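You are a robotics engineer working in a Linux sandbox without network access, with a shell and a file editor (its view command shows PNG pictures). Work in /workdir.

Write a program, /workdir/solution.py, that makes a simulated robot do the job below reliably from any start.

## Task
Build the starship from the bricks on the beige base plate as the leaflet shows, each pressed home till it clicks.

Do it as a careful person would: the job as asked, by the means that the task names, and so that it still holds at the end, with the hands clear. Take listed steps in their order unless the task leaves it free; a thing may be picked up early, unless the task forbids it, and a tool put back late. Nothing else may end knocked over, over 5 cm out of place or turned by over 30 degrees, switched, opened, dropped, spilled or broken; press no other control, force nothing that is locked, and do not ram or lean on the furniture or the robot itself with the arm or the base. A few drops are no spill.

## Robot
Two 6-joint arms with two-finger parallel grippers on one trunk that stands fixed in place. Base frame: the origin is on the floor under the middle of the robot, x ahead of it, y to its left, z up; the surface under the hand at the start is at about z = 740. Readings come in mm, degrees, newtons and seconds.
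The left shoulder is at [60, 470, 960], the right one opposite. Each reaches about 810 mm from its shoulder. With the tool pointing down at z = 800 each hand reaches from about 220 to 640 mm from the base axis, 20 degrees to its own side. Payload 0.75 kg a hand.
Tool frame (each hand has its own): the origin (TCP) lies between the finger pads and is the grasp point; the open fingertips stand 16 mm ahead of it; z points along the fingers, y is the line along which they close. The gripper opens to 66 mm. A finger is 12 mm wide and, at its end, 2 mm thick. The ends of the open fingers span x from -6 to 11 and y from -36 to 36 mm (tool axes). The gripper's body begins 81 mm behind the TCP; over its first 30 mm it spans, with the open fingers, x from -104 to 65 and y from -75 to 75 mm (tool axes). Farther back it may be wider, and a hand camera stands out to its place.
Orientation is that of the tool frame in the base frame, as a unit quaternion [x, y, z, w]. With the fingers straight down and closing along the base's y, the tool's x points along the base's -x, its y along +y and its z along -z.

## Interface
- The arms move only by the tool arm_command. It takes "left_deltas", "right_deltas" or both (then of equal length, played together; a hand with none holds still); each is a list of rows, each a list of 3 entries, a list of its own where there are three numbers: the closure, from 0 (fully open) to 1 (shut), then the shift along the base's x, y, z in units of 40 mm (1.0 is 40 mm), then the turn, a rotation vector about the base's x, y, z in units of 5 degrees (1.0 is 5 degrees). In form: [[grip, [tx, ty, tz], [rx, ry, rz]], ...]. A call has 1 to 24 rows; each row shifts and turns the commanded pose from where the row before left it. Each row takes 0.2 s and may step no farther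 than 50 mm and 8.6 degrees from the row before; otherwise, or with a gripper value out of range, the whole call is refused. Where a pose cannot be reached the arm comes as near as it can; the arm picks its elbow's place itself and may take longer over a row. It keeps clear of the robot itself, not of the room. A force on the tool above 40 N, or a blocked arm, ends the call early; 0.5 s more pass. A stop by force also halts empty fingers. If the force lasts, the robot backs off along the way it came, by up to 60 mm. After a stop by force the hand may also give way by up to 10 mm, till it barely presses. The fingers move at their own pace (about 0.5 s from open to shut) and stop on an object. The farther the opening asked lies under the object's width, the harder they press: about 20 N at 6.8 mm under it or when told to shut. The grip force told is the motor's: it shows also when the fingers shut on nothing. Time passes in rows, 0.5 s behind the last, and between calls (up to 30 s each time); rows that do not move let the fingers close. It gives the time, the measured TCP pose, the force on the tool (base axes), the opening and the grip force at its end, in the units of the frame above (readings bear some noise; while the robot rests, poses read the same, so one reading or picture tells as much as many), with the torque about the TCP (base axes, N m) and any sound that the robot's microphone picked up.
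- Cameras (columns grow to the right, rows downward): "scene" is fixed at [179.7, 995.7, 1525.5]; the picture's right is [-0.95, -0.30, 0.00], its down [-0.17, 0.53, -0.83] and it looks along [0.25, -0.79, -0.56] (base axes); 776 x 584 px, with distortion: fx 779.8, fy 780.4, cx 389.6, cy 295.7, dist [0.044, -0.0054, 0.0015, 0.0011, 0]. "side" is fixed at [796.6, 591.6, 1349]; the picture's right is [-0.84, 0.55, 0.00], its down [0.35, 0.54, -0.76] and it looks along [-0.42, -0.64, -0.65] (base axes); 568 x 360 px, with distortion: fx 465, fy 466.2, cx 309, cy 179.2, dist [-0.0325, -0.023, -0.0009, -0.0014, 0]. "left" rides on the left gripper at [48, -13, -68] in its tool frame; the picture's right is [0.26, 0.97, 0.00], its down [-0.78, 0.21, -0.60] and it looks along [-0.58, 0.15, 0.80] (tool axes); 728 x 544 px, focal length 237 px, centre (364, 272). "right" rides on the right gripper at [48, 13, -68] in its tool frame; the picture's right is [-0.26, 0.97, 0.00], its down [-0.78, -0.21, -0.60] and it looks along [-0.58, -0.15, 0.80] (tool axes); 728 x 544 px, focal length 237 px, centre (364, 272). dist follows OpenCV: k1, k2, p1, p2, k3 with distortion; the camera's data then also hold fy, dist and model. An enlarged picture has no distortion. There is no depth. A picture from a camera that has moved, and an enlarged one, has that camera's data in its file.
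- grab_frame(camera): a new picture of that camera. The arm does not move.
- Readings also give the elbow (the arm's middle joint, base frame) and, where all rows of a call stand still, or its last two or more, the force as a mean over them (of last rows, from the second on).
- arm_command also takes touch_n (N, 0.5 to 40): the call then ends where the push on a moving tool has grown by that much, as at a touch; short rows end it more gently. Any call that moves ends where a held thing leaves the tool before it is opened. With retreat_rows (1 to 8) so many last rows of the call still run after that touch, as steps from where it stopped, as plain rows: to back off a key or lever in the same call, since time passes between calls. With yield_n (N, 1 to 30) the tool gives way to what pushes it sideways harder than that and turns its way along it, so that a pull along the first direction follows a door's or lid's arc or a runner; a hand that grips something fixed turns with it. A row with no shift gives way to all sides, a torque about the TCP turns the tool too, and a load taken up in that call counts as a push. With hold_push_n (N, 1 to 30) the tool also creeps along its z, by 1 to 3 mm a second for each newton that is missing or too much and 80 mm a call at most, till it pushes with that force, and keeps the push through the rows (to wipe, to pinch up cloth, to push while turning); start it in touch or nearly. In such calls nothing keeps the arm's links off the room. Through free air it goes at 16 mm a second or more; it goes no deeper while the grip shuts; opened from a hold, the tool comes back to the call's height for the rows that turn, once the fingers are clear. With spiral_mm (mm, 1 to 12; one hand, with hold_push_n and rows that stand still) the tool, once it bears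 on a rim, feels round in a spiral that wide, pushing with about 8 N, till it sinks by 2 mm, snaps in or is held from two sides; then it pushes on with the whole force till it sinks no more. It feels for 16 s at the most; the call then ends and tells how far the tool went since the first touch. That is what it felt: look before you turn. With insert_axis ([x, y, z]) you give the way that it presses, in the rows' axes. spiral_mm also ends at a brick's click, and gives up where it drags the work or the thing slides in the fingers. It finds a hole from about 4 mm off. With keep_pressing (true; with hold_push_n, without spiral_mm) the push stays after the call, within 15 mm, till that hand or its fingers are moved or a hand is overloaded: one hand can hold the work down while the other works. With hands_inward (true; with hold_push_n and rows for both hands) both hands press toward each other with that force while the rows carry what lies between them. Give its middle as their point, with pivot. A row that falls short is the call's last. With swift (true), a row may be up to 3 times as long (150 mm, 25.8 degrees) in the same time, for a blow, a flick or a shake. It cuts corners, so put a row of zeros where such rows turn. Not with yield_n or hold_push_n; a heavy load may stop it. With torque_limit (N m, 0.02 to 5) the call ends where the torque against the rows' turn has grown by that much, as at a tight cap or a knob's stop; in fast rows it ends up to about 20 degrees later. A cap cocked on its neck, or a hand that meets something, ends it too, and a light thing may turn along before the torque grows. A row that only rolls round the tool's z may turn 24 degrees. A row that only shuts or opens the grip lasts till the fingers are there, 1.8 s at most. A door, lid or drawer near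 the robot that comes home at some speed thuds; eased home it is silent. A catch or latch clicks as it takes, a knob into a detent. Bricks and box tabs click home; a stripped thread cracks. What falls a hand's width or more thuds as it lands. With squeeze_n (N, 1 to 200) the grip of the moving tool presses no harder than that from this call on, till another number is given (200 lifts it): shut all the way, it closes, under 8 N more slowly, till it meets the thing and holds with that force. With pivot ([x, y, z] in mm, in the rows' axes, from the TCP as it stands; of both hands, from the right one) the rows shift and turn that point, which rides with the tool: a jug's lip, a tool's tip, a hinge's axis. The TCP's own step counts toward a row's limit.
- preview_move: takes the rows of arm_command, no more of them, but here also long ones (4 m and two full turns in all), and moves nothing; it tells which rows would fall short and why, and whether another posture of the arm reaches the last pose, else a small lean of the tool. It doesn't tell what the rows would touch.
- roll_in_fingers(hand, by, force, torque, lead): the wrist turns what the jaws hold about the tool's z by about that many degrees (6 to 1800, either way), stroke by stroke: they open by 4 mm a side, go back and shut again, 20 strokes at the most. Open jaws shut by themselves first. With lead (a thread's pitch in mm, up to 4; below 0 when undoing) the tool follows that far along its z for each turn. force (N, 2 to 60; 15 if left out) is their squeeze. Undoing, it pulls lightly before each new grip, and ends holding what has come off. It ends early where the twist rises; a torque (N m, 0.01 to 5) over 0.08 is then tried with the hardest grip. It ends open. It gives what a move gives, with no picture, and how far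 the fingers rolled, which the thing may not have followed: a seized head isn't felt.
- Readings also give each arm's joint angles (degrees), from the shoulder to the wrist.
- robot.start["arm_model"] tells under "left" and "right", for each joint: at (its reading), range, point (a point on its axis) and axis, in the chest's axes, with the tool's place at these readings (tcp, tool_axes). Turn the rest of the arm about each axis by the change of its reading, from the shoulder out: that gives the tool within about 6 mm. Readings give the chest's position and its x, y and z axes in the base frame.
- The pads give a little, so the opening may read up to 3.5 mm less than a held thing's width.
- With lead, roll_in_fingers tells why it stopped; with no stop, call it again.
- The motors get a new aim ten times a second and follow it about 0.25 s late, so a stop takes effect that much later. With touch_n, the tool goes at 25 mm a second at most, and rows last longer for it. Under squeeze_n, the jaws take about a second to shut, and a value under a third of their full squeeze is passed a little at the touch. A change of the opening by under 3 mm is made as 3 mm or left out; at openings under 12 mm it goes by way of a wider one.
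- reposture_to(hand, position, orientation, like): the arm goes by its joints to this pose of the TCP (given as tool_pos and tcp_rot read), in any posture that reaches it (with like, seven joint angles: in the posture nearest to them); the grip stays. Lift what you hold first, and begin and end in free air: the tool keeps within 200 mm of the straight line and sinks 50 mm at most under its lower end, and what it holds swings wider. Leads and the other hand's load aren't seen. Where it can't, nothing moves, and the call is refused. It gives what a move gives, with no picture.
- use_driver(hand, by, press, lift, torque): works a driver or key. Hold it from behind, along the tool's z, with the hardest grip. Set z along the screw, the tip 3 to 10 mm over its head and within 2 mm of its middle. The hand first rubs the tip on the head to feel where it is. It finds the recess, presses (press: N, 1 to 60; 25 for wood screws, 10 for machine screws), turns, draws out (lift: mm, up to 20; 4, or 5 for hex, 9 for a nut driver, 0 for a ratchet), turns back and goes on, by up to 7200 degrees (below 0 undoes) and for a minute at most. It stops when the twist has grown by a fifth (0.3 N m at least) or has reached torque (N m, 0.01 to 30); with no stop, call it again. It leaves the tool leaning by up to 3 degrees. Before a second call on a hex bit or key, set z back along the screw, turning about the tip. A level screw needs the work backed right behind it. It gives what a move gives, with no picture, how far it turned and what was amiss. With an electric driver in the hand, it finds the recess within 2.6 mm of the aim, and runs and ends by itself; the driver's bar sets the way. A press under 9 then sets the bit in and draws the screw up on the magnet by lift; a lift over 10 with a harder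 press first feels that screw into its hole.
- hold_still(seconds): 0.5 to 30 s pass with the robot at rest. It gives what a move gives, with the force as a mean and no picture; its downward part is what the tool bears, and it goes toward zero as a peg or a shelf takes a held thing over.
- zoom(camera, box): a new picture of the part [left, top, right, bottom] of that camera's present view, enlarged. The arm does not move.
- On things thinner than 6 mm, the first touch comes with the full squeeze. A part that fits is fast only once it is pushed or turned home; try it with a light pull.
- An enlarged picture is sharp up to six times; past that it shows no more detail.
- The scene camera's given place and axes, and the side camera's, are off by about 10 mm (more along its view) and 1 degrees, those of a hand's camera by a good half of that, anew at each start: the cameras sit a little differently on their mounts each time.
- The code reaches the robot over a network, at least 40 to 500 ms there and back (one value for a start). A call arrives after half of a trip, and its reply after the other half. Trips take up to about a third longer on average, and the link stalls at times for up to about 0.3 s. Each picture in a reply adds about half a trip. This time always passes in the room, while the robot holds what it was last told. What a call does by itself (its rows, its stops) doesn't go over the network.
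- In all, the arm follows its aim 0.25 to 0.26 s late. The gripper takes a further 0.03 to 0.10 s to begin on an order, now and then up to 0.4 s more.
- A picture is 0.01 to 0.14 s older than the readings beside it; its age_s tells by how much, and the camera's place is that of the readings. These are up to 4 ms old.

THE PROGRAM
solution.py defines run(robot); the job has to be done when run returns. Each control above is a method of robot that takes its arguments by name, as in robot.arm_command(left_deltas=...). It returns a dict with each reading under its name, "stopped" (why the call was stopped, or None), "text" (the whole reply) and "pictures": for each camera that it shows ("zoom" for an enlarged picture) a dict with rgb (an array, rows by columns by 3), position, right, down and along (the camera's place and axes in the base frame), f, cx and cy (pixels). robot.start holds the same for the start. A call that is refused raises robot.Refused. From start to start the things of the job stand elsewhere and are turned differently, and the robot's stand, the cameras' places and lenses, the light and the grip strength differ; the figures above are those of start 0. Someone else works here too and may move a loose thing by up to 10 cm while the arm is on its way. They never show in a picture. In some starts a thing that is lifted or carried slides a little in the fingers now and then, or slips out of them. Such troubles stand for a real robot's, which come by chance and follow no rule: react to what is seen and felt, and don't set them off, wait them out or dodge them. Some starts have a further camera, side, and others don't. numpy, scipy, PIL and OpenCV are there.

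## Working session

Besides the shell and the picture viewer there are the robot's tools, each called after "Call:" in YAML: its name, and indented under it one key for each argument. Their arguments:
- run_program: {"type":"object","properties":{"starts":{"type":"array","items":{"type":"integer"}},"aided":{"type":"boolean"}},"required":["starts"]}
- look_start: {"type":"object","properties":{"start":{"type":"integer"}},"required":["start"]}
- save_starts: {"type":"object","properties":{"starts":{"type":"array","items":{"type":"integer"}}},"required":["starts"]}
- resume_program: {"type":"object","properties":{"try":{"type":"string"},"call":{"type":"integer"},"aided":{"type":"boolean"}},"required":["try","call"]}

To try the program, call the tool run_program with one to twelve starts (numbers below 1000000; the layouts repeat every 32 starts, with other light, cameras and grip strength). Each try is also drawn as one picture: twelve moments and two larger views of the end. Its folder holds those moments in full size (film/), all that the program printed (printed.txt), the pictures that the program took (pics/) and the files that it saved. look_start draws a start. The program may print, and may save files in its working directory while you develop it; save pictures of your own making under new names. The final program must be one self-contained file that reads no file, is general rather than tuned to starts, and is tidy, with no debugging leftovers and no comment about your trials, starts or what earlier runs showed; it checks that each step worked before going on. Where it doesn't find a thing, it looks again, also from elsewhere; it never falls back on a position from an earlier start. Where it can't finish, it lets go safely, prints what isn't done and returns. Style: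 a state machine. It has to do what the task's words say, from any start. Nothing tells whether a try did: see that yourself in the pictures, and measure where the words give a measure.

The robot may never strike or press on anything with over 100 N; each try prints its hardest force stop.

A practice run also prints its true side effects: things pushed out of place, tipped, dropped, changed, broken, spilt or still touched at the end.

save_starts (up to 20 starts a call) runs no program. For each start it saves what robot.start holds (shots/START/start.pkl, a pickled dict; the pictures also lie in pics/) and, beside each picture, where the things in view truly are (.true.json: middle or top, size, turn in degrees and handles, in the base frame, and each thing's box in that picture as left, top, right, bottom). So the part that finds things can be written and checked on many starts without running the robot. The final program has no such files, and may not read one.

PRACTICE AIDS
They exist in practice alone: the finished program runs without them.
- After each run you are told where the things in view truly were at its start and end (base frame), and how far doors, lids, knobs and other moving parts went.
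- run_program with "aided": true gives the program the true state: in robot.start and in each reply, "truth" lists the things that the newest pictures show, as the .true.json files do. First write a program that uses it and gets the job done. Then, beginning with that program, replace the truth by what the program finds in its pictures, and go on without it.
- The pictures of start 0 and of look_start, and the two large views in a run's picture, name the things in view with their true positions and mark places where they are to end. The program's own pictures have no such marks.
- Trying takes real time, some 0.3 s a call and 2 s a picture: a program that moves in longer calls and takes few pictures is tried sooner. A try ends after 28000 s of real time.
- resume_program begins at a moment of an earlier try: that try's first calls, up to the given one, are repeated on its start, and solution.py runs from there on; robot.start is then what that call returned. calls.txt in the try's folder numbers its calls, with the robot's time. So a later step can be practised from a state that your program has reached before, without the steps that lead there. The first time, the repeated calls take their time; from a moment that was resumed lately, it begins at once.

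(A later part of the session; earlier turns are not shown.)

```bash
cd /workdir; cat src/f_chart.py
```

```text
# ---------------------------------------------------------------------------
# The table seen from above
# ---------------------------------------------------------------------------

RIM_WIDTH = 6.0


class Chart:
    """A map of the table, put together from pictures; columns run along x and rows along y."""
    LOW, HIGH, SCALE = np.array([190, -680]), np.array([790, 680]), 1.5

    def __init__(self):
        size = np.int32((self.HIGH - self.LOW) * self.SCALE)[::-1]
        self.rgb = np.zeros((*size, 3), np.float32)
        self.inside, self.edges, self.corners = np.zeros((3, *size), np.float32)

    @classmethod
    def pixel(cls, points):
        return (np.asarray(points)[..., :2] - cls.LOW) * cls.SCALE

    @classmethod
    def place(cls, pixels):
        return np.asarray(pixels) / cls.SCALE + cls.LOW

    def filled(self, points, margin=0.0):
        """The mask of the outline around some points."""
        mask, outline = np.zeros(self.inside.shape, np.uint8), cv2.convexHull(np.int32(self.pixel(points)))
        cv2.polylines(cv2.fillConvexPoly(mask, outline, 1), [outline], True, 1, int(2 * margin * self.SCALE) + 1)
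        return mask > 0

    def add(self, picture, middle):
        """Takes in the colours around a place, how much edge there is, and how much of it turns corners."""
        low, high = (np.clip((middle[:2] + k * np.array([150, 230])) // 2 * 2, self.LOW, self.HIGH) for k in (-1, 1))
        flat = from_above(picture, low, high, BOARD_Z, self.SCALE)
        column, row = np.int32(self.pixel(low))
        part = np.s_[row:row + flat.size[1], column:column + flat.size[0]]
        inside = cv2.distanceTransform(np.pad(flat.free, 1), cv2.DIST_L2, 3)[1:-1, 1:-1]
        gx, gy = flat.slopes()
        xx, xy, yy = (gx * gx).sum(2), (gx * gy).sum(2), (gy * gy).sum(2)
        weight = (inside > 3) * belief(np.sqrt(np.maximum(xx + yy - 6, 0)) / 1.5) / np.maximum(xx + yy, 1e-6)
        xx, xy, yy = (cv2.GaussianBlur(np.float32(v * weight), (0, 0), 5 * self.SCALE) for v in (xx, xy, yy))
        better = inside > self.inside[part]
        self.rgb[part][better], self.edges[part][better] = flat.rgb[better], (xx + yy)[better]
        self.inside[part] = np.maximum(self.inside[part], inside)
        self.corners[part] = np.maximum(self.corners[part], (xx + yy) / 2 - np.hypot((xx - yy) / 2, xy))

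    def board(self):
        """The pose and half sizes of the green board; None if it isn't there."""
        green = np.uint8(is_green(cv2.GaussianBlur(self.rgb, (0, 0), 1.0)))
        outlines = cv2.findContours(cv2.morphologyEx(green, cv2.MORPH_OPEN, disc(9)), cv2.RETR_EXTERNAL,
                                    cv2.CHAIN_APPROX_NONE)[0]
        if not outlines:
            return None
        outline = np.float32(self.place(max(outlines, key=cv2.contourArea)[:, 0]))
        middle, sides, angle = cv2.minAreaRect(outline)

        def misfits(values):
            local = (outline - values[:2]) @ turn(Z * values[2])[:2, :2]
            return (np.abs(local) - values[3:]).max(1)

        values = least_squares(misfits, [*middle, angle, *np.divide(sides, 2) - 1], loss="cauchy").x
        quarters = round(values[2] / 90)
        return (pose(turn(Z * (values[2] - 90 * quarters)), (*values[:2], BOARD_Z)),
                np.roll(values[3:], quarters) + RIM_WIDTH + 0.5)

    def clutter(self, board_corners):
        """The mask of all that is large and neither the board nor bare table."""
        board, seen = self.filled(board_corners, 6), self.inside > 0
        smooth = cv2.GaussianBlur(self.rgb, (0, 0), 2.0)
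        brightness = smooth.sum(2) + 1
        hue = smooth / brightness[..., None]
        around = self.filled(board_corners, 45) & ~board & seen
        bare = ((np.abs(hue - np.median(hue[around], axis=0)).max(2) < 0.045) & (self.edges < 0.15)
                & (brightness > 0.45 * np.median(brightness[around])))
        other = np.uint8(~bare & ~board)[::3, ::3]
        for operation, size in ((cv2.MORPH_CLOSE, 5), (cv2.MORPH_OPEN, 27), (cv2.MORPH_CLOSE, 27), (cv2.MORPH_DILATE, 9)):
            other = cv2.morphologyEx(other, operation, disc(size))
        _, labels, stats, _ = cv2.connectedComponentsWithStats(other)
        large = other & (stats[:, cv2.CC_STAT_AREA] > 2500)[labels]
        return (cv2.resize(large, board.shape[::-1], interpolation=cv2.INTER_NEAREST) > 0) & ~board

    def spots(self, ignored, least):
        """The places where something small seems to lie, the clearest first."""
        response = cv2.GaussianBlur(np.minimum(self.corners, 0.25) * ~ignored, (0, 0), 6.5 * self.SCALE)
        rows, columns = np.nonzero((response == cv2.dilate(response, disc(15 * self.SCALE))) & (response > least))
        order = np.argsort(-response[rows, columns])
        return [self.place((columns[k], rows[k])) for k in order]


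class Relief:
    """The heights of what stands around a place, to tell where there is room for the hand."""
    RADIUS = 170
    MARGINS, PENALTIES = (0.0, 1.4, 3.4), (30.0, 5.0, 1.5)

    def __init__(self, ground, middle, solids):
        half = int(self.RADIUS * Chart.SCALE)
        column, row = np.int32(Chart.pixel(middle))
        self.corner = np.array([column - half, row - half])
        shift = np.float32([[1, 0, -self.corner[0]], [0, 1, -self.corner[1]]])
        self.heights = cv2.warpAffine(ground, shift, (2 * half, 2 * half), flags=cv2.INTER_NEAREST,
                                      borderMode=cv2.BORDER_REPLICATE)
        for shape, where in solids:
            self.raise_by(shape, where)
        self.widened = [cv2.dilate(self.heights, disc(2 * margin * Chart.SCALE + 1)) for margin in self.MARGINS]

    def raise_by(self, shape, where):
        pixels = Chart.pixel(apply(where, shape.extremes)) - self.corner
        low, high = (np.int32(v).clip(0, len(self.heights)) for v in (pixels.min(0), pixels.max(0) + 2))
        if (high <= low).any():
            return
        grid = Chart.place(np.dstack(np.meshgrid(*map(np.arange, low, high))) + self.corner)
        normals = shape.outer[:, :3] @ where[:3, :3].T
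        beside = grid @ normals[:, :2].T + shape.outer[:, 3] - normals @ where[:3, 3]
        upward = normals[:, 2] > 0.05
        top = (-beside[..., upward] / normals[upward, 2]).min(2)
        within = (beside + top[..., None] * normals[:, 2]).max(2) < 0.2
        part = self.heights[low[1]:high[1], low[0]:high[0]]
        part[within] = np.maximum(part, top)[within]

    def gaps(self, points, heights):
        pixels = np.int32(Chart.pixel(points) - self.corner + 0.5).clip(0, len(heights) - 1)
        return points[..., 2] - heights[pixels[..., 1], pixels[..., 0]]

    def costs(self, tools, openings):
        """For each pose of the tool, how badly the hand fits in; below 20 it touches nothing."""
        local = HAND + np.reshape(openings, (-1, 1, 1)) / 2 * HAND_OPENS[:, None] * Y
        points = local @ tools[:, :3, :3].transpose(0, 2, 1) + tools[:, None, :3, 3]
        return sum(penalty * (HAND_MARGINS - self.gaps(points, heights)).max(1).clip(0, 1.5)
                   for penalty, heights in zip(self.PENALTIES, self.widened))

    def drop(self, points):
        """How far a body with these points would sink till it rests."""
        return self.gaps(points, cv2.erode(self.heights, disc(7))).min()


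# ---------------------------------------------------------------------------
# The starship, and what is known of the table
# ---------------------------------------------------------------------------


@dataclass(eq=False)
class Part:
    step: int
    colour: str
    shape: Solid
    cell: np.ndarray        # its pose on the plate

    def __str__(self):
        return f"the {self.colour} {self.shape.name} of step {self.step}"


def leaflet_part(step, colour, name, column, row, level, across=False):
    """A part by its first column and row of studs. The nose points toward higher columns."""
    shape = SHAPES[name]
    studs = np.array((2, shape.length) if across else (shape.length, 2))
    middle = (np.array([column, row]) + studs / 2 - PLATE_STUDS / 2) * PITCH
    return Part(step, colour, shape, pose(turn(Z * 90 * across), (*middle, (level - 0.5) * HEIGHT)))


LEAFLET = [leaflet_part(*entry) for entry in (
    (2, "dark grey", "2x4", 2, 6, 1), (2, "dark grey", "2x4", 6, 6, 1),
    (3, "white", "2x3 slope", 10, 6, 1),
    (4, "white", "2x4", 2, 1, 1), (4, "white", "2x4", 2, 11, 1),
    (5, "red", "2x2 slope", 6, 1, 1), (5, "red", "2x2 slope", 6, 11, 1),
    (6, "grey", "2x6", 4, 1, 2, True), (6, "grey", "2x6", 4, 7, 2, True),
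    (7, "white", "2x3", 6, 6, 2), (7, "black", "2x2", 2, 6, 2),
    (8, "white", "2x2 slope", 9, 6, 2),
    (9, "black", "round", 2, 1, 2), (9, "black", "round", 2, 11, 2),
    (10, "red", "2x4", 3, 6, 3),
    (11, "blue", "2x2 slope", 7, 6, 3),
    (12, "red", "2x2 slope", 4, 1, 3), (12, "red", "2x2 slope", 4, 11, 3),
    (13, "white", "2x3 slope", 3, 6, 4),
)]


@dataclass(eq=False)
class Brick:
    """A loose brick."""
    colour: str
    shape: Solid
    pose: np.ndarray
    share: float = 1.0
    moves: int = 0                                  # how often it has been put down
    failed: list = field(default_factory=list)      # tool poses at which a grip on it has failed


def same_kind(a, b):
    return a.shape is b.shape and a.colour == b.colour


def fit_brick(picture, brick, guess, blockers):
    """A known brick's pose near a guess. Dark bricks look a little too small, and so too far away."""
    fit = fit_pose(picture, [(brick.shape, np.eye(4))], guess, [3] * 3 + [4] * 3, [2, 1.2, 0.8, 0.5, 0.4, 0.3], blockers)
    shrink = {"black": 0.03, "dark grey": 0.022}.get(brick.colour, 0.0) / picture.scale_at(guess[:3, 3])
    fit.pose = shifted(fit.pose, shrink * (picture.eye - fit.pose[:3, 3]))
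    return fit


def colour_misfits(picture, shape, where):
    """For each colour of the set, how unlike it the brick at this pose looks (3 is wholly unlike). Its sides may
    lie in shade and the lamp's glare may whiten most of its top, so the darker parts of the top count."""
    body, scale = [apply(where, shape.corners)], picture.scale_at(where[:3, 3])
    inside = picture.covered(body, -0.7 * scale) & (picture.free > 0)
    around = picture.rgb[picture.covered(body, 22 * scale) & ~picture.covered(body, 6 * scale) & (picture.free > 0)]
    rays = picture.ray(np.argwhere(inside)[:, ::-1]) @ where[:3, :3]
    on_top = shape.faces_met(apply(inverse(where), picture.eye), rays) @ where[2, :3] > 0.6
    if min(on_top.sum(), len(around)) < 20:
        return {part.colour: 3.0 for part in LEAFLET}
    inner = picture.rgb[inside].clip(1)
    board, (r, g, b) = is_green(around), inner.T
    paper = 1.85 * np.median(around[board, 1]) if board.mean() > 0.4 else np.percentile(around[~board, 1], 60)
    light = np.percentile(g[on_top], 70 if where[2, 2] < -0.6 else 10) / max(paper, 1)
    red = np.clip((np.percentile(r / g, 85) - 1.6) * 3, 0, 3) * (np.median(r) > 45)
    blue = np.clip((np.percentile(b / r, 70) - 1.1) * 4, 0, 1)
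    ground = 8 * ((is_green(inner) | (b < 0.8 * g) & (r < 1.6 * g)) & (g > 0.45 * paper))[on_top].mean()

    def outside(low, high):
        return ground + red + min(4 * max(low - light, light - high, 0), 1.5)

    return {"red": ground + 3 - red, "white": outside(0.72, 9) + blue, "grey": outside(0.15, 0.85),
            "dark grey": outside(0, 0.6), "black": outside(0, 0.42), "blue": outside(0.35, 9) + 1 - blue}


class Scene:
    """The board, the plate with what is built on it, and the loose bricks."""

    def __init__(self):
        self.plate, self.built, self.bricks = None, [], []
        self.ground = np.full_like(Chart().inside, BOARD_Z)
        self.board = self.board_corners = self.rim = self.clutter = None

    def take_over(self, chart):
        """Takes the board and the large things around it from a chart of the whole table."""
        found = chart.board()
        if found is None:
            return
        board, half = found
        corners = apply(board, box_corners((*-half, 0), (*half, 0))[::2])
        self.board, self.clutter, self.board_corners = chart.filled(corners), chart.clutter(corners), corners
        self.rim = cv2.morphologyEx(np.uint8(self.board), cv2.MORPH_GRADIENT, disc(3)) > 0
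        rows, columns = np.indices(self.board.shape)
        depth = (Chart.place(np.dstack([columns, rows])) - board[:2, 3]) @ board[:2, 0]
        standing = self.clutter & (depth > -half[0])
        rise = 1.45 * cv2.distanceTransform(np.uint8(standing), cv2.DIST_L2, 3) / Chart.SCALE
        rise = np.minimum(rise, np.where(depth > half[0] + 30, 300, 80))
        self.ground = np.float32(np.where(self.board, BOARD_Z, TABLE_Z + rise))

    def parts(self, *more):
        """The plate and what is built, as solids with their poses on the plate."""
        return [(PLATE, np.eye(4))] + [(part.shape, part.cell) for part in (*self.built, *more)]

    def blockers(self):
        """What is built, as things that block the view."""
        return [(part.shape, self.plate @ part.cell, 0.3) for part in self.built]

    def solids(self, without=None):
        """All bricks, built or loose, with their poses in the base frame."""
        return ([(part.shape, levelled(self.plate) @ part.cell) for part in self.built]
                + [(brick.shape, brick.pose) for brick in self.bricks if brick is not without])

    def relief(self, middle, without=None):
        return Relief(self.ground, middle, [(PLATE, levelled(self.plate))] + self.solids(without))

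    def ceiling(self, points):
        """The height above which a hand passes over everything at these places."""
        tallest = max([apply(where, shape.extremes)[:, 2].max() for shape, where in self.solids()] + [BOARD_Z + 25])
        return np.maximum(sample(self.ground, Chart.pixel(points)), tallest)

    def on_ground(self, place):
        """About where the middle of a brick is that lies at this place."""
        return np.r_[place[:2], np.clip(sample(self.ground, Chart.pixel([place[:2]]))[0], TABLE_Z, BOARD_Z) + 5.5]

    def on_top(self, place):
        """The same for a brick that lies on whatever else is there."""
        relief = self.relief(place)
        return np.r_[place[:2], place[2] - relief.gaps(place, relief.heights) + 5.5]

    def taken(self, margin=0.0):
        """The mask of the chart that the plate and the bricks cover."""
        chart = Chart()
        return np.any([chart.filled(apply(where, shape.corners), margin)
                       for shape, where in [(PLATE, self.plate)] + self.solids()], axis=0)

    def explains(self, spot):
        """Whether a known brick lies at this spot."""
        return any(brick.shape.contains(apply(inverse(brick.pose), np.r_[spot[:2], brick.pose[2, 3]]), 5.0)
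                   for brick in self.bricks)

    def surplus(self, kind):
        """How many more bricks of a kind are on record than are still to be built."""
        needed = sum(same_kind(kind, part) for part in LEAFLET if part not in self.built)
        return sum(same_kind(kind, brick) for brick in self.bricks) - needed

    def missing(self):
        return list(dict.fromkeys(part.shape for part in LEAFLET if self.surplus(part) < 0))

    def on_plate(self, brick):
        return np.abs(apply(inverse(self.plate) @ brick.pose, brick.shape.corners)[:, :2]).max(1).min() < PLATE_HALF - 5

    def neighbours(self, brick):
        return [other for other in self.bricks if other is not brick
                and np.linalg.norm(other.pose[:3, 3] - brick.pose[:3, 3]) < other.shape.high[0] + brick.shape.high[0] + 25]

    def away_from_neighbour(self, part):
        """The direction on the plate away from the built part that a part abuts; zero if there is none."""
        own = apply(part.cell, part.shape.corners)
        for other in self.built:
            corners = apply(other.cell, other.shape.corners)
            gaps = np.maximum(own.min(0) - corners.max(0), corners.min(0) - own.max(0))
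            if gaps[:2].max() < 1 and np.sort(gaps)[1] < -1 and gaps[2] < -1:
                return (gaps > 0) * np.sign(part.cell[:3, 3] - other.cell[:3, 3])
        return np.zeros(3)

    def strays(self, picture):
        """The spots where something lies on the plate that isn't built there."""
        view = picture.overhead(self.plate, 60, 2.0)
        bare = view.covered([apply(self.plate, PLATE.corners)], -4) & (view.free > 0)
        bare &= ~view.covered([apply(self.plate @ where, shape.extremes) for shape, where in self.parts()[1:]], 3)
        smooth = cv2.GaussianBlur(view.rgb, (0, 0), 3.0)
        brightness = smooth.sum(2) + 1
        hue = smooth / brightness[..., None]
        odd = ((np.abs(hue - np.median(hue[bare], axis=0)).max(2) > 0.04) | (brightness < 0.45 * np.median(brightness[bare])))
        middles = cv2.connectedComponentsWithStats(cv2.morphologyEx(np.uint8(odd & bare), cv2.MORPH_OPEN, disc(11)))[3]
        return [view.on_level(middle, self.plate[2, 3] + 6) for middle in middles[1:]]

    def free_spots(self):
        """Places where a brick can be put down, and how much level room (mm) there is around each."""
        free = np.uint8(~(self.taken() | self.clutter | self.rim))
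        room = cv2.distanceTransform(free, cv2.DIST_L2, 3)[::18, ::18] / Chart.SCALE
        rows, columns = np.nonzero(room > 20)
        places = np.c_[Chart.place(18 * np.c_[columns, rows]), self.ground[18 * rows, 18 * columns]]
        return places, room[rows, columns]

    def identify(self, picture, spot, reach, known=None, leaning=()):
        """The brick that the picture shows within reach of a spot, or None. 'known' is the one expected there;
        'leaning' are the shapes that are worth a search in all attitudes."""
        matcher = Matcher(picture, spot, reach, self.solids(known))
        if known is not None:
            matcher.refine(known.shape, known.pose, (3.0, 1.8, 1.2, 0.8, 0.5, 0.4))
        shape, fit = matcher.search(leaning)
        misfits = colour_misfits(matcher.fine, shape, fit.pose)
        kind = max(LEAFLET, key=lambda part: matcher.fits[part.shape].score - 8 * misfits[part.colour])
        fit, colour = matcher.fits[kind.shape], kind.colour
        expected = known is not None and known.shape is kind.shape
        if not (fit.sure or kind.shape in leaning and fit.share > (0.5 if expected else 0.58) and fit.weakest > 0.35):
            return None
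        if misfits[colour] > 2.5 or part_in_view(picture, kind.shape, fit.pose, matcher.others) < 0.4:
            return None
        return Brick(known.colour if expected and colour == "white" else colour, kind.shape, fit.pose, fit.share)

    def rested(self, brick, eye):
        """The brick's pose, laid flat if it nearly is, and moved along the line of sight till it rests."""
        rotation, place = brick.pose[:3, :3], brick.pose[:3, 3]
        down = rotation @ nearest_down(brick.shape, -rotation[2])
        if angle_between(down, -Z) < 10:
            rotation = turn_onto(down, -Z) @ rotation
        drop = self.relief(place).drop(apply(pose(rotation, place), brick.shape.outline))
        sight = place - eye
        return pose(rotation, place - sight * drop / sight[2] * (abs(drop) < 0.03 * np.linalg.norm(sight) + 1))

    def fallen(self, brick):
        """The pose in which a brick that is let go just above a level surface comes to rest."""
        rotation, place = brick.pose[:3, :3], brick.pose[:3, 3]
        rotation = turn_onto(rotation @ nearest_down(brick.shape, roll_out(brick.shape, -rotation[2])), -Z) @ rotation
        return pose(rotation, place - Z * self.relief(place).drop(apply(pose(rotation, place), brick.shape.outline)))
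```

```bash
cd /workdir; cat src/e_finding.py; cat dev/trace.py; cat dev/guard.py
```

```text
# ---------------------------------------------------------------------------
# Finding the plate and the bricks
# ---------------------------------------------------------------------------

TABLE_Z, BOARD_Z = 740.0, 749.0
PLATE_Z = BOARD_Z + PLATE_THICKNESS
PLATE_CORNERS = box_corners((-62, -62, 0), (62, 62, 10))


def levelled(plate):
    return pose(turn(Z * heading_of(plate[:3, 0])), (*plate[:2, 3], PLATE_Z))


def from_above(picture, low, high, height, scale):
    """A map of the part of a level plane between two corners; columns run along x and rows along y."""
    size = tuple(int(n) for n in np.subtract(high, low) * scale)
    eye = np.r_[low, height - 1000.0]
    flat = Picture(np.zeros((size[1], size[0], 3), np.float32), 1000.0 * scale, (0, 0), pose(None, eye))
    grid = flat.on_level(np.dstack(np.meshgrid(np.arange(size[0]), np.arange(size[1]))), height)
    pixels = np.float32(picture.project(grid))
    flat.rgb = cv2.remap(np.float32(picture.rgb), pixels, None, cv2.INTER_LINEAR, borderMode=cv2.BORDER_REPLICATE)
    flat.free = cv2.remap(picture.free, pixels, None, cv2.INTER_NEAREST)
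    return flat


def disc(diameter):
    return cv2.getStructuringElement(cv2.MORPH_ELLIPSE, (int(diameter) | 1,) * 2)


def is_green(rgb):
    return (rgb[..., 1] > 1.12 * rgb[..., 0] + 3) & (rgb[..., 1] > rgb[..., 2])


def spot_plate(picture):
    """The plate's rough pose, as the large bright patch on the green board; None if there is none."""
    flat = from_above(picture, (200, -500), (800, 500), PLATE_Z, 1.0)
    smooth = cv2.GaussianBlur(flat.rgb, (0, 0), 1.5)
    red, green, blue = cv2.split(smooth)
    board = cv2.morphologyEx(flat.free & is_green(smooth), cv2.MORPH_OPEN, disc(9))
    if not board.any():
        return None
    within = cv2.fillConvexPoly(np.zeros_like(board), cv2.convexHull(cv2.findNonZero(board)), 1)
    patch = within & flat.free & np.uint8((red > 0.9 * green) & (red > 1.1 * blue) & (red > 90))
    patch = cv2.morphologyEx(cv2.morphologyEx(patch, cv2.MORPH_CLOSE, disc(5)), cv2.MORPH_OPEN, disc(35))
    outlines = cv2.findContours(patch, cv2.RETR_EXTERNAL, cv2.CHAIN_APPROX_NONE)[0]
    for outline in sorted(outlines, key=lambda o: abs(cv2.contourArea(o) - 4 * PLATE_HALF ** 2))[:1]:
        middle, sides, angle = cv2.minAreaRect(outline)
        if 80 < min(sides) and max(sides) < 150:
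            return pose(turn(Z * angle), flat.on_level(middle, PLATE_Z))
    return None


def swung(view, where, shift):
    """The pose swung about the eye, so that it moves by so many pixels in the view."""
    rotation = turn_onto(view.ray(view.centre), view.ray(view.centre + shift))
    return pose(rotation, view.eye - rotation @ view.eye) @ where


def track_plate(picture, parts, guess, swing=7.5):
    """Finds the plate by the grid of its studs, after it has slid by less than half a stud."""
    scale = 2.5
    view = picture.overhead(guess, 68, scale)
    maps = EdgeMaps(view, 1, int(PITCH / 2 * scale) + 1, toll=0.15)
    points, tangents, weights, detail, owner = visible_edges(view.unmasked(), parts, guess)
    points, tangents, weights = (column[detail & (owner == 0)] for column in (points, tangents, weights))
    grids = []
    for yaw in np.arange(-swing, swing + 0.1, 1.5):
        turned = guess @ pose(turn(Z * yaw))
        score, shift = maps.best_shift(apply(turned, points), tangents @ turned[:3, :3].T, weights)
        grids.append((score, guess @ pose(turn(Z * yaw), (shift[0] / scale, -shift[1] / scale, 0))))
    grids.sort(key=lambda grid: -grid[0])
    best = Fit(guess)
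    for _, where in grids[:3]:
        fit = fit_pose(picture, parts, where, [2] * 3 + [1.5] * 3, [1.0, 0.8, 0.8, 0.6, 0.4])
        best = max(best, fit, key=lambda fit: fit.share)
        if best.share > 0.75:
            break
    return best


def count_studs(picture, parts, fit, guess, doubt=0.03):
    """Moves a fit by whole studs to where the plate's edges, and the guess, agree best with it."""
    fits = {(0, 0): fit}

    def worth(move):
        if move not in fits:
            fits[move] = rate_pose(picture, parts, fit.pose @ pose(None, (PITCH * move[0], PITCH * move[1], 0)))
        return fits[move].score - doubt * np.square(difference(fits[move].pose, guess)[:2]).sum()

    move = (0, 0)
    for _ in range(5):
        move = max([(move[0] + a, move[1] + b) for a, b in ((0, 0), (1, 0), (-1, 0), (0, 1), (0, -1))], key=worth)
    return fit_pose(picture, parts, fits[move].pose, [2] * 3 + [1.5] * 3, [0.6, 0.4])


def search_plate(picture, parts, guess, reach):
    """Finds the plate by its outline, within so many mm and about a third as many degrees of a guess."""
    scale = min(1.6, 70 / reach)
    view = picture.aimed(guess[:3, 3], 85 + reach, scale)
    maps, found = EdgeMaps(view, 3, int(reach * scale)), []
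    for yaw, lift in itertools.product(np.arange(-int(reach / 8), int(reach / 8) + 1) * 2.5, (-0.3, 0, 0.3)):
        where = nudged(guess, np.r_[lift * reach * unit(view.eye - guess[:3, 3]), 0, 0, yaw])
        points, tangents, weights, _, _ = visible_edges(view.unmasked(), parts, where, details=False)
        score, shift = maps.best_shift(apply(where, points), tangents @ where[:3, :3].T, weights)
        found.append((score, swung(view, where, shift)))
    best, loose = Fit(guess), [20] * 3 + [4] * 3
    for _, where in sorted(found, key=lambda entry: -entry[0])[:3]:
        where = fit_pose(picture, parts, where, loose, [4, 2.5, 1.5], details=False).pose
        fit = fit_pose(picture, parts, where, loose, [2.5, 1.5, 1.0, 0.6, 0.4])
        if fit.share < 0.7:
            fit = max(fit, track_plate(picture, parts, where, 3.0), key=lambda f: f.score)
        best = max(best, count_studs(picture, parts, fit, where), key=lambda f: f.score)
        if best.share > 0.6 and best.outline > 0.7:
            break
    return best


def resting_downs(shape):
    """The directions, in a brick's frame, that point down when it rests on a level surface; upright first."""
    if shape.form == "slope":
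        return [-Z, Y, -Y, -X, unit((HEIGHT - LIP + STUD_HEIGHT, 0, (shape.length - 1) * PITCH + 1.5))]
    return [-Z, Z, Y] + [X] * (shape.length > 2)


def nearest_down(shape, down):
    """The way of resting that is nearest to a direction in the brick's frame."""
    downs = [d * sign for d in resting_downs(shape) for sign in ([1] if shape.form == "slope" else [1, -1])]
    if shape.form == "round":
        downs.append(unit(down * (1, 1, 0)))
    elif shape.symmetry == 4:
        downs += [X, -X]
    return max(downs, key=lambda d: d @ down)


def roll_out(shape, downs):
    """What points down, in its own frame, once a brick that is let go with these pointing down has come to rest."""
    spokes = shape.extremes - shape.mass_centre
    for _ in range(45):
        lowest = spokes[(downs @ spokes.T).argmax(-1)]
        downs = unit(downs - 0.05 * unit(lowest - downs * dot(lowest, downs)[..., None]))
    return downs


def rotations_of(shape, downs, leans=(np.eye(3),), step=10):
    for down, lean in itertools.product(downs, leans):
        full = 360 // shape.symmetry if abs(down[2]) > 0.999 else 360
        for yaw in range(0, full, step):
            yield lean @ turn(Z * yaw) @ turn_onto(down, -Z)


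class Matcher:
    """Tries shapes in many attitudes on the part of a picture around a spot."""
    LEANS = [turn(turn(Z * direction) @ X * angle) for angle, step in ((17, 45), (33, 30)) for direction in range(0, 360, step)]

    def __init__(self, picture, spot, reach, others):
        """others: the bricks, as (shape, pose), that are known already."""
        scale = min(2.2, picture.scale_at(spot), 36 / reach)
        self.others = [(s, where, 0.0) for s, where in others if np.linalg.norm(where[:3, 3] - spot) < 50 + reach]
        beside = [apply(where, s.corners) for s, where, _ in self.others
                  if np.linalg.norm(where[:2, 3] - spot[:2]) > s.high[0] + 2]
        self.spot, self.view = spot, picture.aimed(spot, 30 + reach, scale).without(beside, 0.0)
        self.maps = EdgeMaps(self.view, 2, int(reach * scale))
        self.fine = picture.aimed(spot, 32 + reach, min(7.0, picture.scale_at(spot)))
        self.waiting, self.fits = {}, {}

    def offer(self, shape, rotations):
        for rotation in rotations:
            where = pose(rotation, self.spot)
            points, tangents, weights, _ = shape.edges(apply(inverse(where), self.view.eye))
            score, shift = self.maps.best_shift(apply(where, points), tangents @ rotation.T, weights)
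            self.waiting.setdefault(shape, []).append((score, swung(self.view, where, shift)))

    def refine(self, shape, where, reaches=(1.8, 1.2, 0.8, 0.5, 0.4)):
        fit = fit_pose(self.fine, [(shape, np.eye(4))], where, [6] * 3 + [8] * 3, reaches, self.others)
        if any(other.contains(apply(inverse(at), fit.pose[:3, 3]), 1.0) or shape.contains(apply(inverse(fit.pose), at[:3, 3]), 1.0)
               for other, at, _ in self.others):
            fit = Fit(where)
        self.fits[shape] = max(self.fits.get(shape, fit), fit, key=lambda f: f.score)

    def take_offers(self, shape, count):
        offers = sorted(self.waiting[shape], key=lambda offer: -offer[0])
        self.waiting[shape] = offers[count:]
        for _, where in offers[:count]:
            self.refine(shape, where)

    def leader(self):
        return max(self.fits, key=lambda shape: self.fits[shape].score)

    def extend(self, short):
        """A fit may cover only a part of a longer brick, so the longer ones are tried from its ends."""
        where = self.fits[short].pose
        for shape, yaw in itertools.product(SHAPES.values(), range(0, 360, 90 if short.length == 2 else 180)):
            if shape.length > short.length:
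                self.refine(shape, where @ pose(turn(Z * yaw)) @ pose(None, X * (shape.length - short.length) * PITCH / 2))

    def search(self, leaning):
        """Tries all bricks lying flat; if need be then the given ones leaning, first upright and then any way up."""
        for shapes, downs, leans, keep in ((SHAPES.values(), slice(None), [np.eye(3)], 4),
                                           (leaning, slice(1), self.LEANS, 8), (leaning, slice(1, None), self.LEANS, 12)):
            for shape in shapes:
                self.offer(shape, rotations_of(shape, resting_downs(shape)[downs], leans, 10 if keep < 12 else 15))
                self.take_offers(shape, keep)
            shape = self.leader()
            self.take_offers(shape, 4 if self.fits[shape].sure else 16)
            self.refine(shape, self.fits[shape].pose, (1.2, 0.8, 0.8, 0.5, 0.4))
            if self.fits[shape].share > 0.5:
                self.extend(shape)
            shape = self.leader()
            fit = self.fits[shape]
            if fit.sure or fit.share < 0.3 or not leaning:
                break
        return shape, fit


def calibrate_joints(arms, views, plate):
    """Sets the arms' joint offsets so that all views (arm, joints, plate as seen) agree on one level plate.

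    Returns the plate's pose and each view's misfit in mm.
    """
    def plate_of(values):
        return pose(turn(Z * values[-1]), (*values[-3:-1], PLATE_Z))

    def misfits(values):
        rows = []
        for arm, joints, seen in views:
            offsets = values[6 * arms.index(arm):][:6]
            rows.append(difference(arm.chain.tool(joints + offsets) @ arm.mount @ seen, plate_of(values)))
        return np.array(rows) * [1, 1, 1, 3, 3, 3]

    start = np.r_[np.ravel([arm.offsets for arm in arms]), plate[:2, 3], heading_of(plate[:3, 0])]
    values = least_squares(lambda v: np.r_[misfits(v).ravel(), v[:-3] / 2.5], start, loss="soft_l1", f_scale=2.0).x
    for k, arm in enumerate(arms):
        arm.offsets = values[6 * k:6 * k + 6]
    return plate_of(values), np.linalg.norm(misfits(values), axis=1)


# ---- development only: logging ----
import pickle, time, traceback
np.set_printoptions(precision=1, suppress=True, linewidth=220)
LOG = open('log.txt', 'w'); PICS = []; T0 = time.time(); CALLS = [0]; TAG = ['']; B = [None]; STATS = Counter()
STOP_AFTER = 99; SNAPS = {}; RESUME = None
def log(*a):
    print('[%d]' % CALLS[0], *a, file=LOG); LOG.flush()
def wrap_(cls, name):
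    def deco(f):
        inner = getattr(cls, name)
        def g(self, *a, **k): return f(inner, self, *a, **k)
        g.__name__ = name; setattr(cls, name, g)
    return deco
def bname(b): return '%s %s' % (b.colour, b.shape.name)
def tilt_of(T): return np.degrees(np.arctan2(-T[2, 0], -T[2, 2]))
def scene_state():
    b = B[0]; s = b.scene
    return dict(plate=s.plate, built=[LEAFLET.index(p) for p in s.built], bricks=[(k.colour, k.shape.name, k.pose) for k in s.bricks], held=b.held, cell=b.cell, loaded=b.arm.loaded,
                brick=b.plan and (b.plan.brick.colour, b.plan.brick.shape.name, b.plan.brick.pose))
@wrap_(Arm, 'zoom')
def _(inner, self, box):
    p = inner(self, box)
    PICS.append(dict(n=CALLS[0], side=self.side, focal=p.focal, centre=p.centre, camera=p.camera, tool=self.tool, opening=self.opening,
                     joints=self.joints.copy(), offsets=self.offsets.copy(), mount=self.mount.copy(), tag=TAG[0], before=scene_state()))
    return p
@wrap_(Arm, 'note')
def _(inner, self, reply):
    if reply is not self.robot.start: CALLS[0] += 1
    inner(self, reply)
    if reply.get('heard'): log('     HEARD', reply['heard'])
    if reply.get('stopped'): log('     STOPPED', reply['stopped'][:110]); STATS['stop'] += 1
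    extra = {k: v for k, v in reply.items() if not k.startswith(('left', 'right', 'chest', 'text', 'time', 'truth', 'pictures', 'arm_model', 'heard', 'stop')) and v}
    if extra: log('     reply', str(extra)[:300])
    for line in reply.get('text', '').split('\n'):
        key = ''.join(c for c in line[:40] if c.isalpha())
        if key not in SEEN or 'short' in line or 'reach' in line: SEEN.add(key); log('     text', line[:200])
SEEN = set()
@wrap_(Arm, 'travel')
def _(inner, self, target, *a):
    r = inner(self, target, *a); m = self.miss(target, TIPS)
    if np.linalg.norm(m[:3]) > 6 or np.linalg.norm(m[3:]) > 3: log('     travel miss', m, 'joints', self.joints.round())
    return r
@wrap_(Arm, 'settle')
def _(inner, self, target, point, *a, **k):
    n = CALLS[0]; r = inner(self, target, point, *a, **k); log('   settle', r, CALLS[0] - n, self.miss(target, point)); return r
@wrap_(Arm, 'push')
def _(inner, self, force, *a, **k):
    r = inner(self, force, *a, **k); log('   push', force, 'F', self.reading('force')); return r
@wrap_(Arm, 'slide')
def _(inner, self, point, shift):
    j, P = self.joints, apply(self.tool, point); r = inner(self, point, shift); b = B[0]; C = (b.scene.plate @ b.cell)[:3, :3] * np.r_[b.corner, 1]
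    log('      slide meant', (shift @ C)[:2], 'got', (apply(self.tool, point) - P) @ C, 'joints', np.int32(100 * (self.joints - j))); return r
MOVES = []
@wrap_(Arm, 'follow')
def _(inner, self, path, **kw):
    start, st = self.joints.copy(), self.slack.state.copy(); r = inner(self, path, **kw)
    MOVES.append(dict(n=CALLS[0], side=self.side, start=start, path=np.array(path), aim=self.aim.copy(), end=self.joints.copy(), kw=kw, ok=r, slack=st, tag=TAG[0], F=self.reading('force'), loaded=self.loaded)); return r
@wrap_(Planner, 'low_corners')
def _(inner, self, arm, held, part, cell):
    r = inner(self, arm, held, part, cell); T = self.scene.plate @ cell @ inverse(held)
    log('   corners', [tuple(map(int, c)) for c in r], 'tilt %d heading %d bearing %d' % (tilt_of(T), heading_of(-T[:3, 0]), arm.chain.bearing(T[:3, 3])), 'J', arm.joints_for(T).round(), 'away', (self.scene.away_from_neighbour(part) @ cell[:3, :2]).round()); return r
@wrap_(Arm, 'calibrate_camera')
def _(inner, self):
    r = inner(self); log('   camera', r, difference(self.mount, self.told_mount)); return r
@wrap_(Scene, 'identify')
def _(inner, self, picture, spot, reach, known=None, leaning=()):
    t = time.process_time(); r = inner(self, picture, spot, reach, known, leaning); m = next(m for m in PICS[::-1] if m['camera'] is picture.camera and m['centre'][0] == picture.centre[0] and m['focal'] == picture.focal)
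    m.update(spot=spot, reach=reach, found=r and (r.colour, r.shape.name, r.pose))
    log('   id', m['n'], spot.round(), 'none' if r is None else '%s %.2f %s down %s' % (bname(r), r.share, r.pose[:3, 3] - spot, -r.pose[2, :3]), '%.1fs' % (time.process_time() - t))
    return r
@wrap_(Builder, 'track')
def _(inner, self, picture, guess):
    old = self.scene.plate; r = inner(self, picture, guess); f = rate_pose(picture, self.scene.parts(), self.scene.plate)
    d = difference(self.scene.plate @ self.cell, old @ self.cell); d[:3] = d[:3] @ ((old @ self.cell)[:3, :3] * np.r_[self.corner, 1])
    PICS[-1].update(plate=self.scene.plate); TRACK[0] = 'pl %.2f %.2f %s' % (f.share, f.outline, d[[0, 1, 2, 5]]) + (' LOST' * (not r))
    return r
TRACK = ['']
@wrap_(Builder, 'measure_hold')
def _(inner, self, guesses=(), blockers=()):
    old = self.held; r = inner(self, guesses, blockers); PICS[-1].update(fit=self.arm.tool @ self.held); d = difference(self.held, old)
    if guesses or not r or np.abs(d).max() > 0: log('   hold', r, '%.2f' % self.plan.brick.share, d, 'y %.2f' % self.held[1, 3], 'w', self.arm.opening, self.arm.reading('grip_force'))
    return r
@wrap_(Seat, '__init__')
def _(inner, s, place, where, eye):
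    inner(s, place, where, eye); b = B[0]; PICS[-1].update(fit=where); o = s.offset(pivot_of(b.plan.brick.shape, b.corner)) * np.r_[b.corner, 1]
    log('   %-8s out [%.2f %.2f] h %.2f' % (TAG[0], *o), 'rot', turn_of(s.pose[:3, :3]), 'mid h %.2f mis %.2f' % (s.height, s.misfit(1.0)) if s.tilt < 6 else '', 'b %.2f' % b.plan.brick.share, TRACK[0], 'Fz', b.arm.reading('force')[2])
@wrap_(Builder, 'pry')
def _(inner, self):
    if self.on_studs: log('   PRY'); inner(self); log('   pried F', self.arm.reading('force'), 'w', self.arm.opening)
@wrap_(Builder, 'plate_rose')
def _(inner, self, h):
    r = inner(self, h); log('   plate_rose', r); return r
@wrap_(Arm, 'wiggle')
def _(inner, self, *a):
    r = inner(self, *a); log('   wiggle F', self.reading('force')); return r
@wrap_(Arm, 'move_fingers')
def _(inner, self, opening, **k):
    r = inner(self, opening, **k)
    if k.get('squeeze_n', 200) < 200: log('   DRAG', self.opening, self.reading('grip_force'), difference(B[0].home, B[0].scene.plate))
    return r
@wrap_(Planner, 'tampings')
def _(inner, self, arm, part, cell, others):
    r = inner(self, arm, part, cell, others); k = B[0].tries['tamp']
    if k < len(r): log('   tamping %d/%d' % (k + 1, len(r)), 'at', apply(inverse(cell) @ r[k][0], r[k][1]), 'tilt %d' % tilt_of(r[k][0]), 'turn', arm.miss(self.scene.plate @ r[k][0], r[k][1])[3:])
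    return r
@wrap_(Builder, 'find_plate')
def _(inner, self):
    old = self.scene.plate; r = inner(self); log('   find_plate', r is not None, difference(self.scene.plate, old)); return r
@wrap_(Planner, 'setting_down')
def _(inner, self, arm, *a):
    r = inner(self, arm, *a); log('   setting_down %.1f' % r[0], r[1][:3, 3].round(), 'tilt %d heading %d' % (tilt_of(r[1]), heading_of(-r[1][:3, 0]))); return r
def traced(name):
    @wrap_(Builder, name)
    def _(inner, self):
        B[0] = self; TAG[0] = name; STATS[name] += 1; p = self.plan; info = ''; SNAPS.setdefault(CALLS[0], (name, freeze(self)))
        if name in ('inspect', 'grasp'):
            T = p.brick.pose @ p.askew
            info = '%s for %s at %s: %s cost %.1f%s tilt %d heading %d twist %d opening %d' % (bname(p.brick), p.part and p.part.step, p.brick.pose[:3, 3].round(), p.arm.side, p.cost, '!' * int(p.cramped), tilt_of(T), heading_of(-T[:3, 0]), np.linalg.norm(difference(p.held, p.askew)[3:]), p.opening)
            if name == 'grasp': info += ' corr %s' % self.correction
        if name == 'approach': info = 'cost %.1f' % self.planner.placing(self.arm, inverse(self.held)[None], p.part)[0][0]
        if name == 'choose':
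            info = 'built %d, loose %d' % (len(self.scene.built), len(self.scene.bricks))
            if self.home is not None: info += ' drift %s' % difference(self.scene.plate, self.home)[[0, 1, 5]]
            if len(self.scene.built) >= STOP_AFTER: return self.finish
        if name == 'survey': info = '%s %s' % (self.arms[0].offsets, self.arms[1].offsets)
        if name == 'accept': info = str(dict(self.sounds))
        if name not in ('hook', 'level', 'press', 'verify', 'weigh'): log(name.upper(), 't=%d' % self.arm.reply['time'], info)
        try: r = inner(self)
        except Dropped: raise
        except Exception: log(traceback.format_exc()); print('EXC', name, traceback.format_exc()[-200:]); raise
        if name == 'lay_out':
            log('   home', difference(self.home, self.scene.plate), 'cost %.1f' % self.planner.plate_cost(self.home), 'missing', [bname(p) for p in LEAFLET if sum(same_kind(p, b) for b in self.scene.bricks) < sum(same_kind(p, q) for q in LEAFLET)])
            s = self.scene; pickle.dump((s.board, s.rim, s.clutter, s.ground, s.board_corners), open('scene.pkl', 'wb'))
        return r
for name_ in 'calibrate_cameras calibrate_arms survey identify lay_out lost search choose inspect grasp missed weigh set_down dropped approach regrip land hook level press release verify tamp accept recover finish'.split(): traced(name_)
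import builtins
def print(*a, **k):
    if str(a[0]).startswith('Not done'): STATS['not done'] += 1
    else: builtins.print(*a, **k)
def run(robot):
    if RESUME:
        name, data, big = pickle.loads(zlib.decompress(base64.b64decode(RESUME))); b = thaw(data, big, robot); CALLS[0] = RESUME_CALL
        first = getattr(b, FIRST or name); log('resumed; joints off by', np.array(b.arm.reading('joint angles'))[Chain.MOVING] - b.arm.joints, list(robot.start))
        def once(): del b.calibrate_cameras; return first()
        b.calibrate_cameras = once
    else: b = Builder(robot)
    B[0] = b
    try: b.run()
    except Exception: log(traceback.format_exc()); print('CRASH', traceback.format_exc()[-300:])
    finally:
        pickle.dump((SNAPS, zlib.compress(pickle.dumps({n: getattr(b.scene, n) for n in BIG}))), open('snaps.pkl', 'wb')); pickle.dump(PICS, open('pics.pkl', 'wb')); pickle.dump(MOVES, open('moves.pkl', 'wb'))
        line = 'built %d t=%d real=%d ' % (len(b.scene.built), b.arm.reply['time'], time.time() - T0) + ' '.join('%s=%d' % (k, STATS[k]) for k in 'grasp missed set_down dropped lost search regrip land hook level press tamp stop'.split())
        log(line); print(line)

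# ---- development only: abort guards ----
TIME_LIMIT = 2600
PROGRESS = [0, 0]
@wrap_(Builder, 'find_plate')
def _(inner, self):
    r = inner(self)
    if r is None: raise RuntimeError('plate lost')
    return r
@wrap_(Builder, 'again')
def _(inner, self, name, limit):
    t, n = self.arm.reply['time'], len(self.scene.built)
    if n > PROGRESS[0]: PROGRESS[:] = n, t
    if t - PROGRESS[1] > (380 if n else 700): raise RuntimeError('no progress')
    return inner(self, name, limit)
```

```bash
cd /workdir; awk -F'[][]' '$2>=905' runs/032_start45/log.txt | cut -c1-210 | head -90; cp -r src /tmp/src_033pre
```

```text
[906]    id 906 [382.  18. 754.] black round 0.70 [ 0.4  0.2 -0.6] down [-0. -0. -1.] 1.4s
[906] GRASP t=1463 black round for 9 at [382.  18. 754.]: right cost 3.8 tilt 10 heading 60 twist 0 opening 24 corr [ 0.2  0.3 -0.6]
[912]    settle True 0 [-0.4  0.6 -0.5  0.2  0.2  0.2]
[915]    hold True 0.82 [-0.5  0.   0.9  0.5 -0.8 -0.2] y 0.03 w 14.2 32.9
[915] APPROACH t=1475 cost 3.9
[915]    corners [(-1, -1), (1, -1)] tilt 9 heading 79 bearing 39 J [ 37.  54.  58.   6.  63. -42.] away [ 0. -1.]
[918]    hold True 0.67 [-0.2 -0.1  1.1  0.   0.6 -1.6] y -0.09 w 14.6 33.2
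[918]    approach out [0.10 1.36] h 27.52 rot [ 8.5 -7.5  1.7]  b 0.67 pl 0.81 0.84 [-0.4  0.5  0.6 -0.1] Fz 1.9
[918] LAND t=1479 
[918]    corners [(-1, -1), (1, -1)] tilt 9 heading 77 bearing 39 J [ 37.  53.  59.   7.  62. -41.] away [ 0. -1.]
[922]    land     out [1.22 3.15] h -0.41 rot [ 8.6 -6.9 -0.3]  b 0.67 pl 0.76 0.84 [-0.9 -1.2  0.1  0.3] Fz 3.2
[923]       slide meant [-2.1 -4.1] got [-2.4 -4.7  0.4] joints [  21   16  -12    5 -131   -5]
[925]    hold True 0.59 [-0.2 -0.   0.1 -0.2 -2.1 -0.2] y -0.14 w 14.6 33.6
[925]    hook     out [-0.31 -0.67] h -0.13 rot [11.6 -7.8 -0.4]  b 0.59 pl 0.75 0.82 [-0.9 -1.4 -0.1  0.4] Fz 2.4
[926]       slide meant [1.2 1.6] got [ 0.9  1.8 -0.1] joints [-14   0 -12  15  76  -5]
[928]    hook     out [-0.31 -0.70] h -0.16 rot [11.2 -7.2 -0.3]  b 0.59 pl 0.75 0.82 [ 0.9  1.9 -0.1 -0.2] Fz 6.1
[931]    hold True 0.60 [ 0.9  0.4 -1.4 -1.4 -0.6 -1. ] y 0.26 w 14.6 32.7
[931]    level    out [0.27 0.69] h 1.33 rot [1.2 0.9 0.9] mid h 1.36 mis 0.46 b 0.60 pl 0.77 0.85 [-0.5 -1.1 -0.3  0.4] Fz 3.5
[932]    wiggle F [5.0, 2.9, 5.9]
[934]    level    out [0.25 0.69] h 1.22 rot [1.2 0.6 1.1] mid h 1.27 mis 0.51 b 0.60 pl 0.75 0.84 [-1.9 -1.7 -0.  -1.2] Fz 5.9
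[935]    wiggle F [-5.4, -3.9, 4.2]
[937]    level    out [0.32 0.69] h 1.09 rot [1.1 0.9 0.6] mid h 1.10 mis 0.68 b 0.60 pl 0.76 0.85 [ 1.3  0.4  0.3 -0.5] Fz 4.2
[937] LAND t=1503 
[937]    PRY
[938]    push 8 F [4.4, 2.7, 7.1]
[940]    push 0 F [3.5, 2.5, 0.6]
[940]    pried F [3.5, 2.5, 0.6] w 14.6
[940]    corners [(-1, -1), (1, -1)] tilt 7 heading 75 bearing 39 J [ 38.  55.  55.   3.  65. -36.] away [ 0. -1.]
[943]    hold True 0.58 [ -1.4  -0.2   0.3   0.7 -15.8   0.8] y 0.02 w 14.6 33.5
[943]    land     out [-0.57 0.48] h 18.68 rot [24.6 -8.6  0.3]  b 0.58 pl 0.13 0.17 [0. 0. 0. 0.] LOST Fz -1.8
[943] APPROACH t=1511 cost 63.5
[943]    corners [(-1, -1)] tilt -8 heading 76 bearing 39 J [ 41.  84.  -3.  -6. 107. -33.] away [ 0. -1.]
[946]    approach out [2.41 3.93] h 23.34 rot [ 8.7 -6.7 -0.2]  b 0.58 pl 0.14 0.12 [0. 0. 0. 0.] LOST Fz 0.6
[954]    find_plate False [0. 0. 0. 0. 0. 0.]
[954] Traceback (most recent call last):
[954] Traceback (most recent call last):
[954] built 13 t=1553 real=4030 grasp=23 missed=0 set_down=9 dropped=0 lost=0 search=1 regrip=0 land=16 hook=38 level=15 press=14 tamp=9 stop=0
[954] {'reposture_to': 33, 'reposture_to#': 26, 'arm_command': 2754, 'arm_command#': 544, 'zoom': 796, 'zoom#': 384} cpu 250 21:20:39
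```

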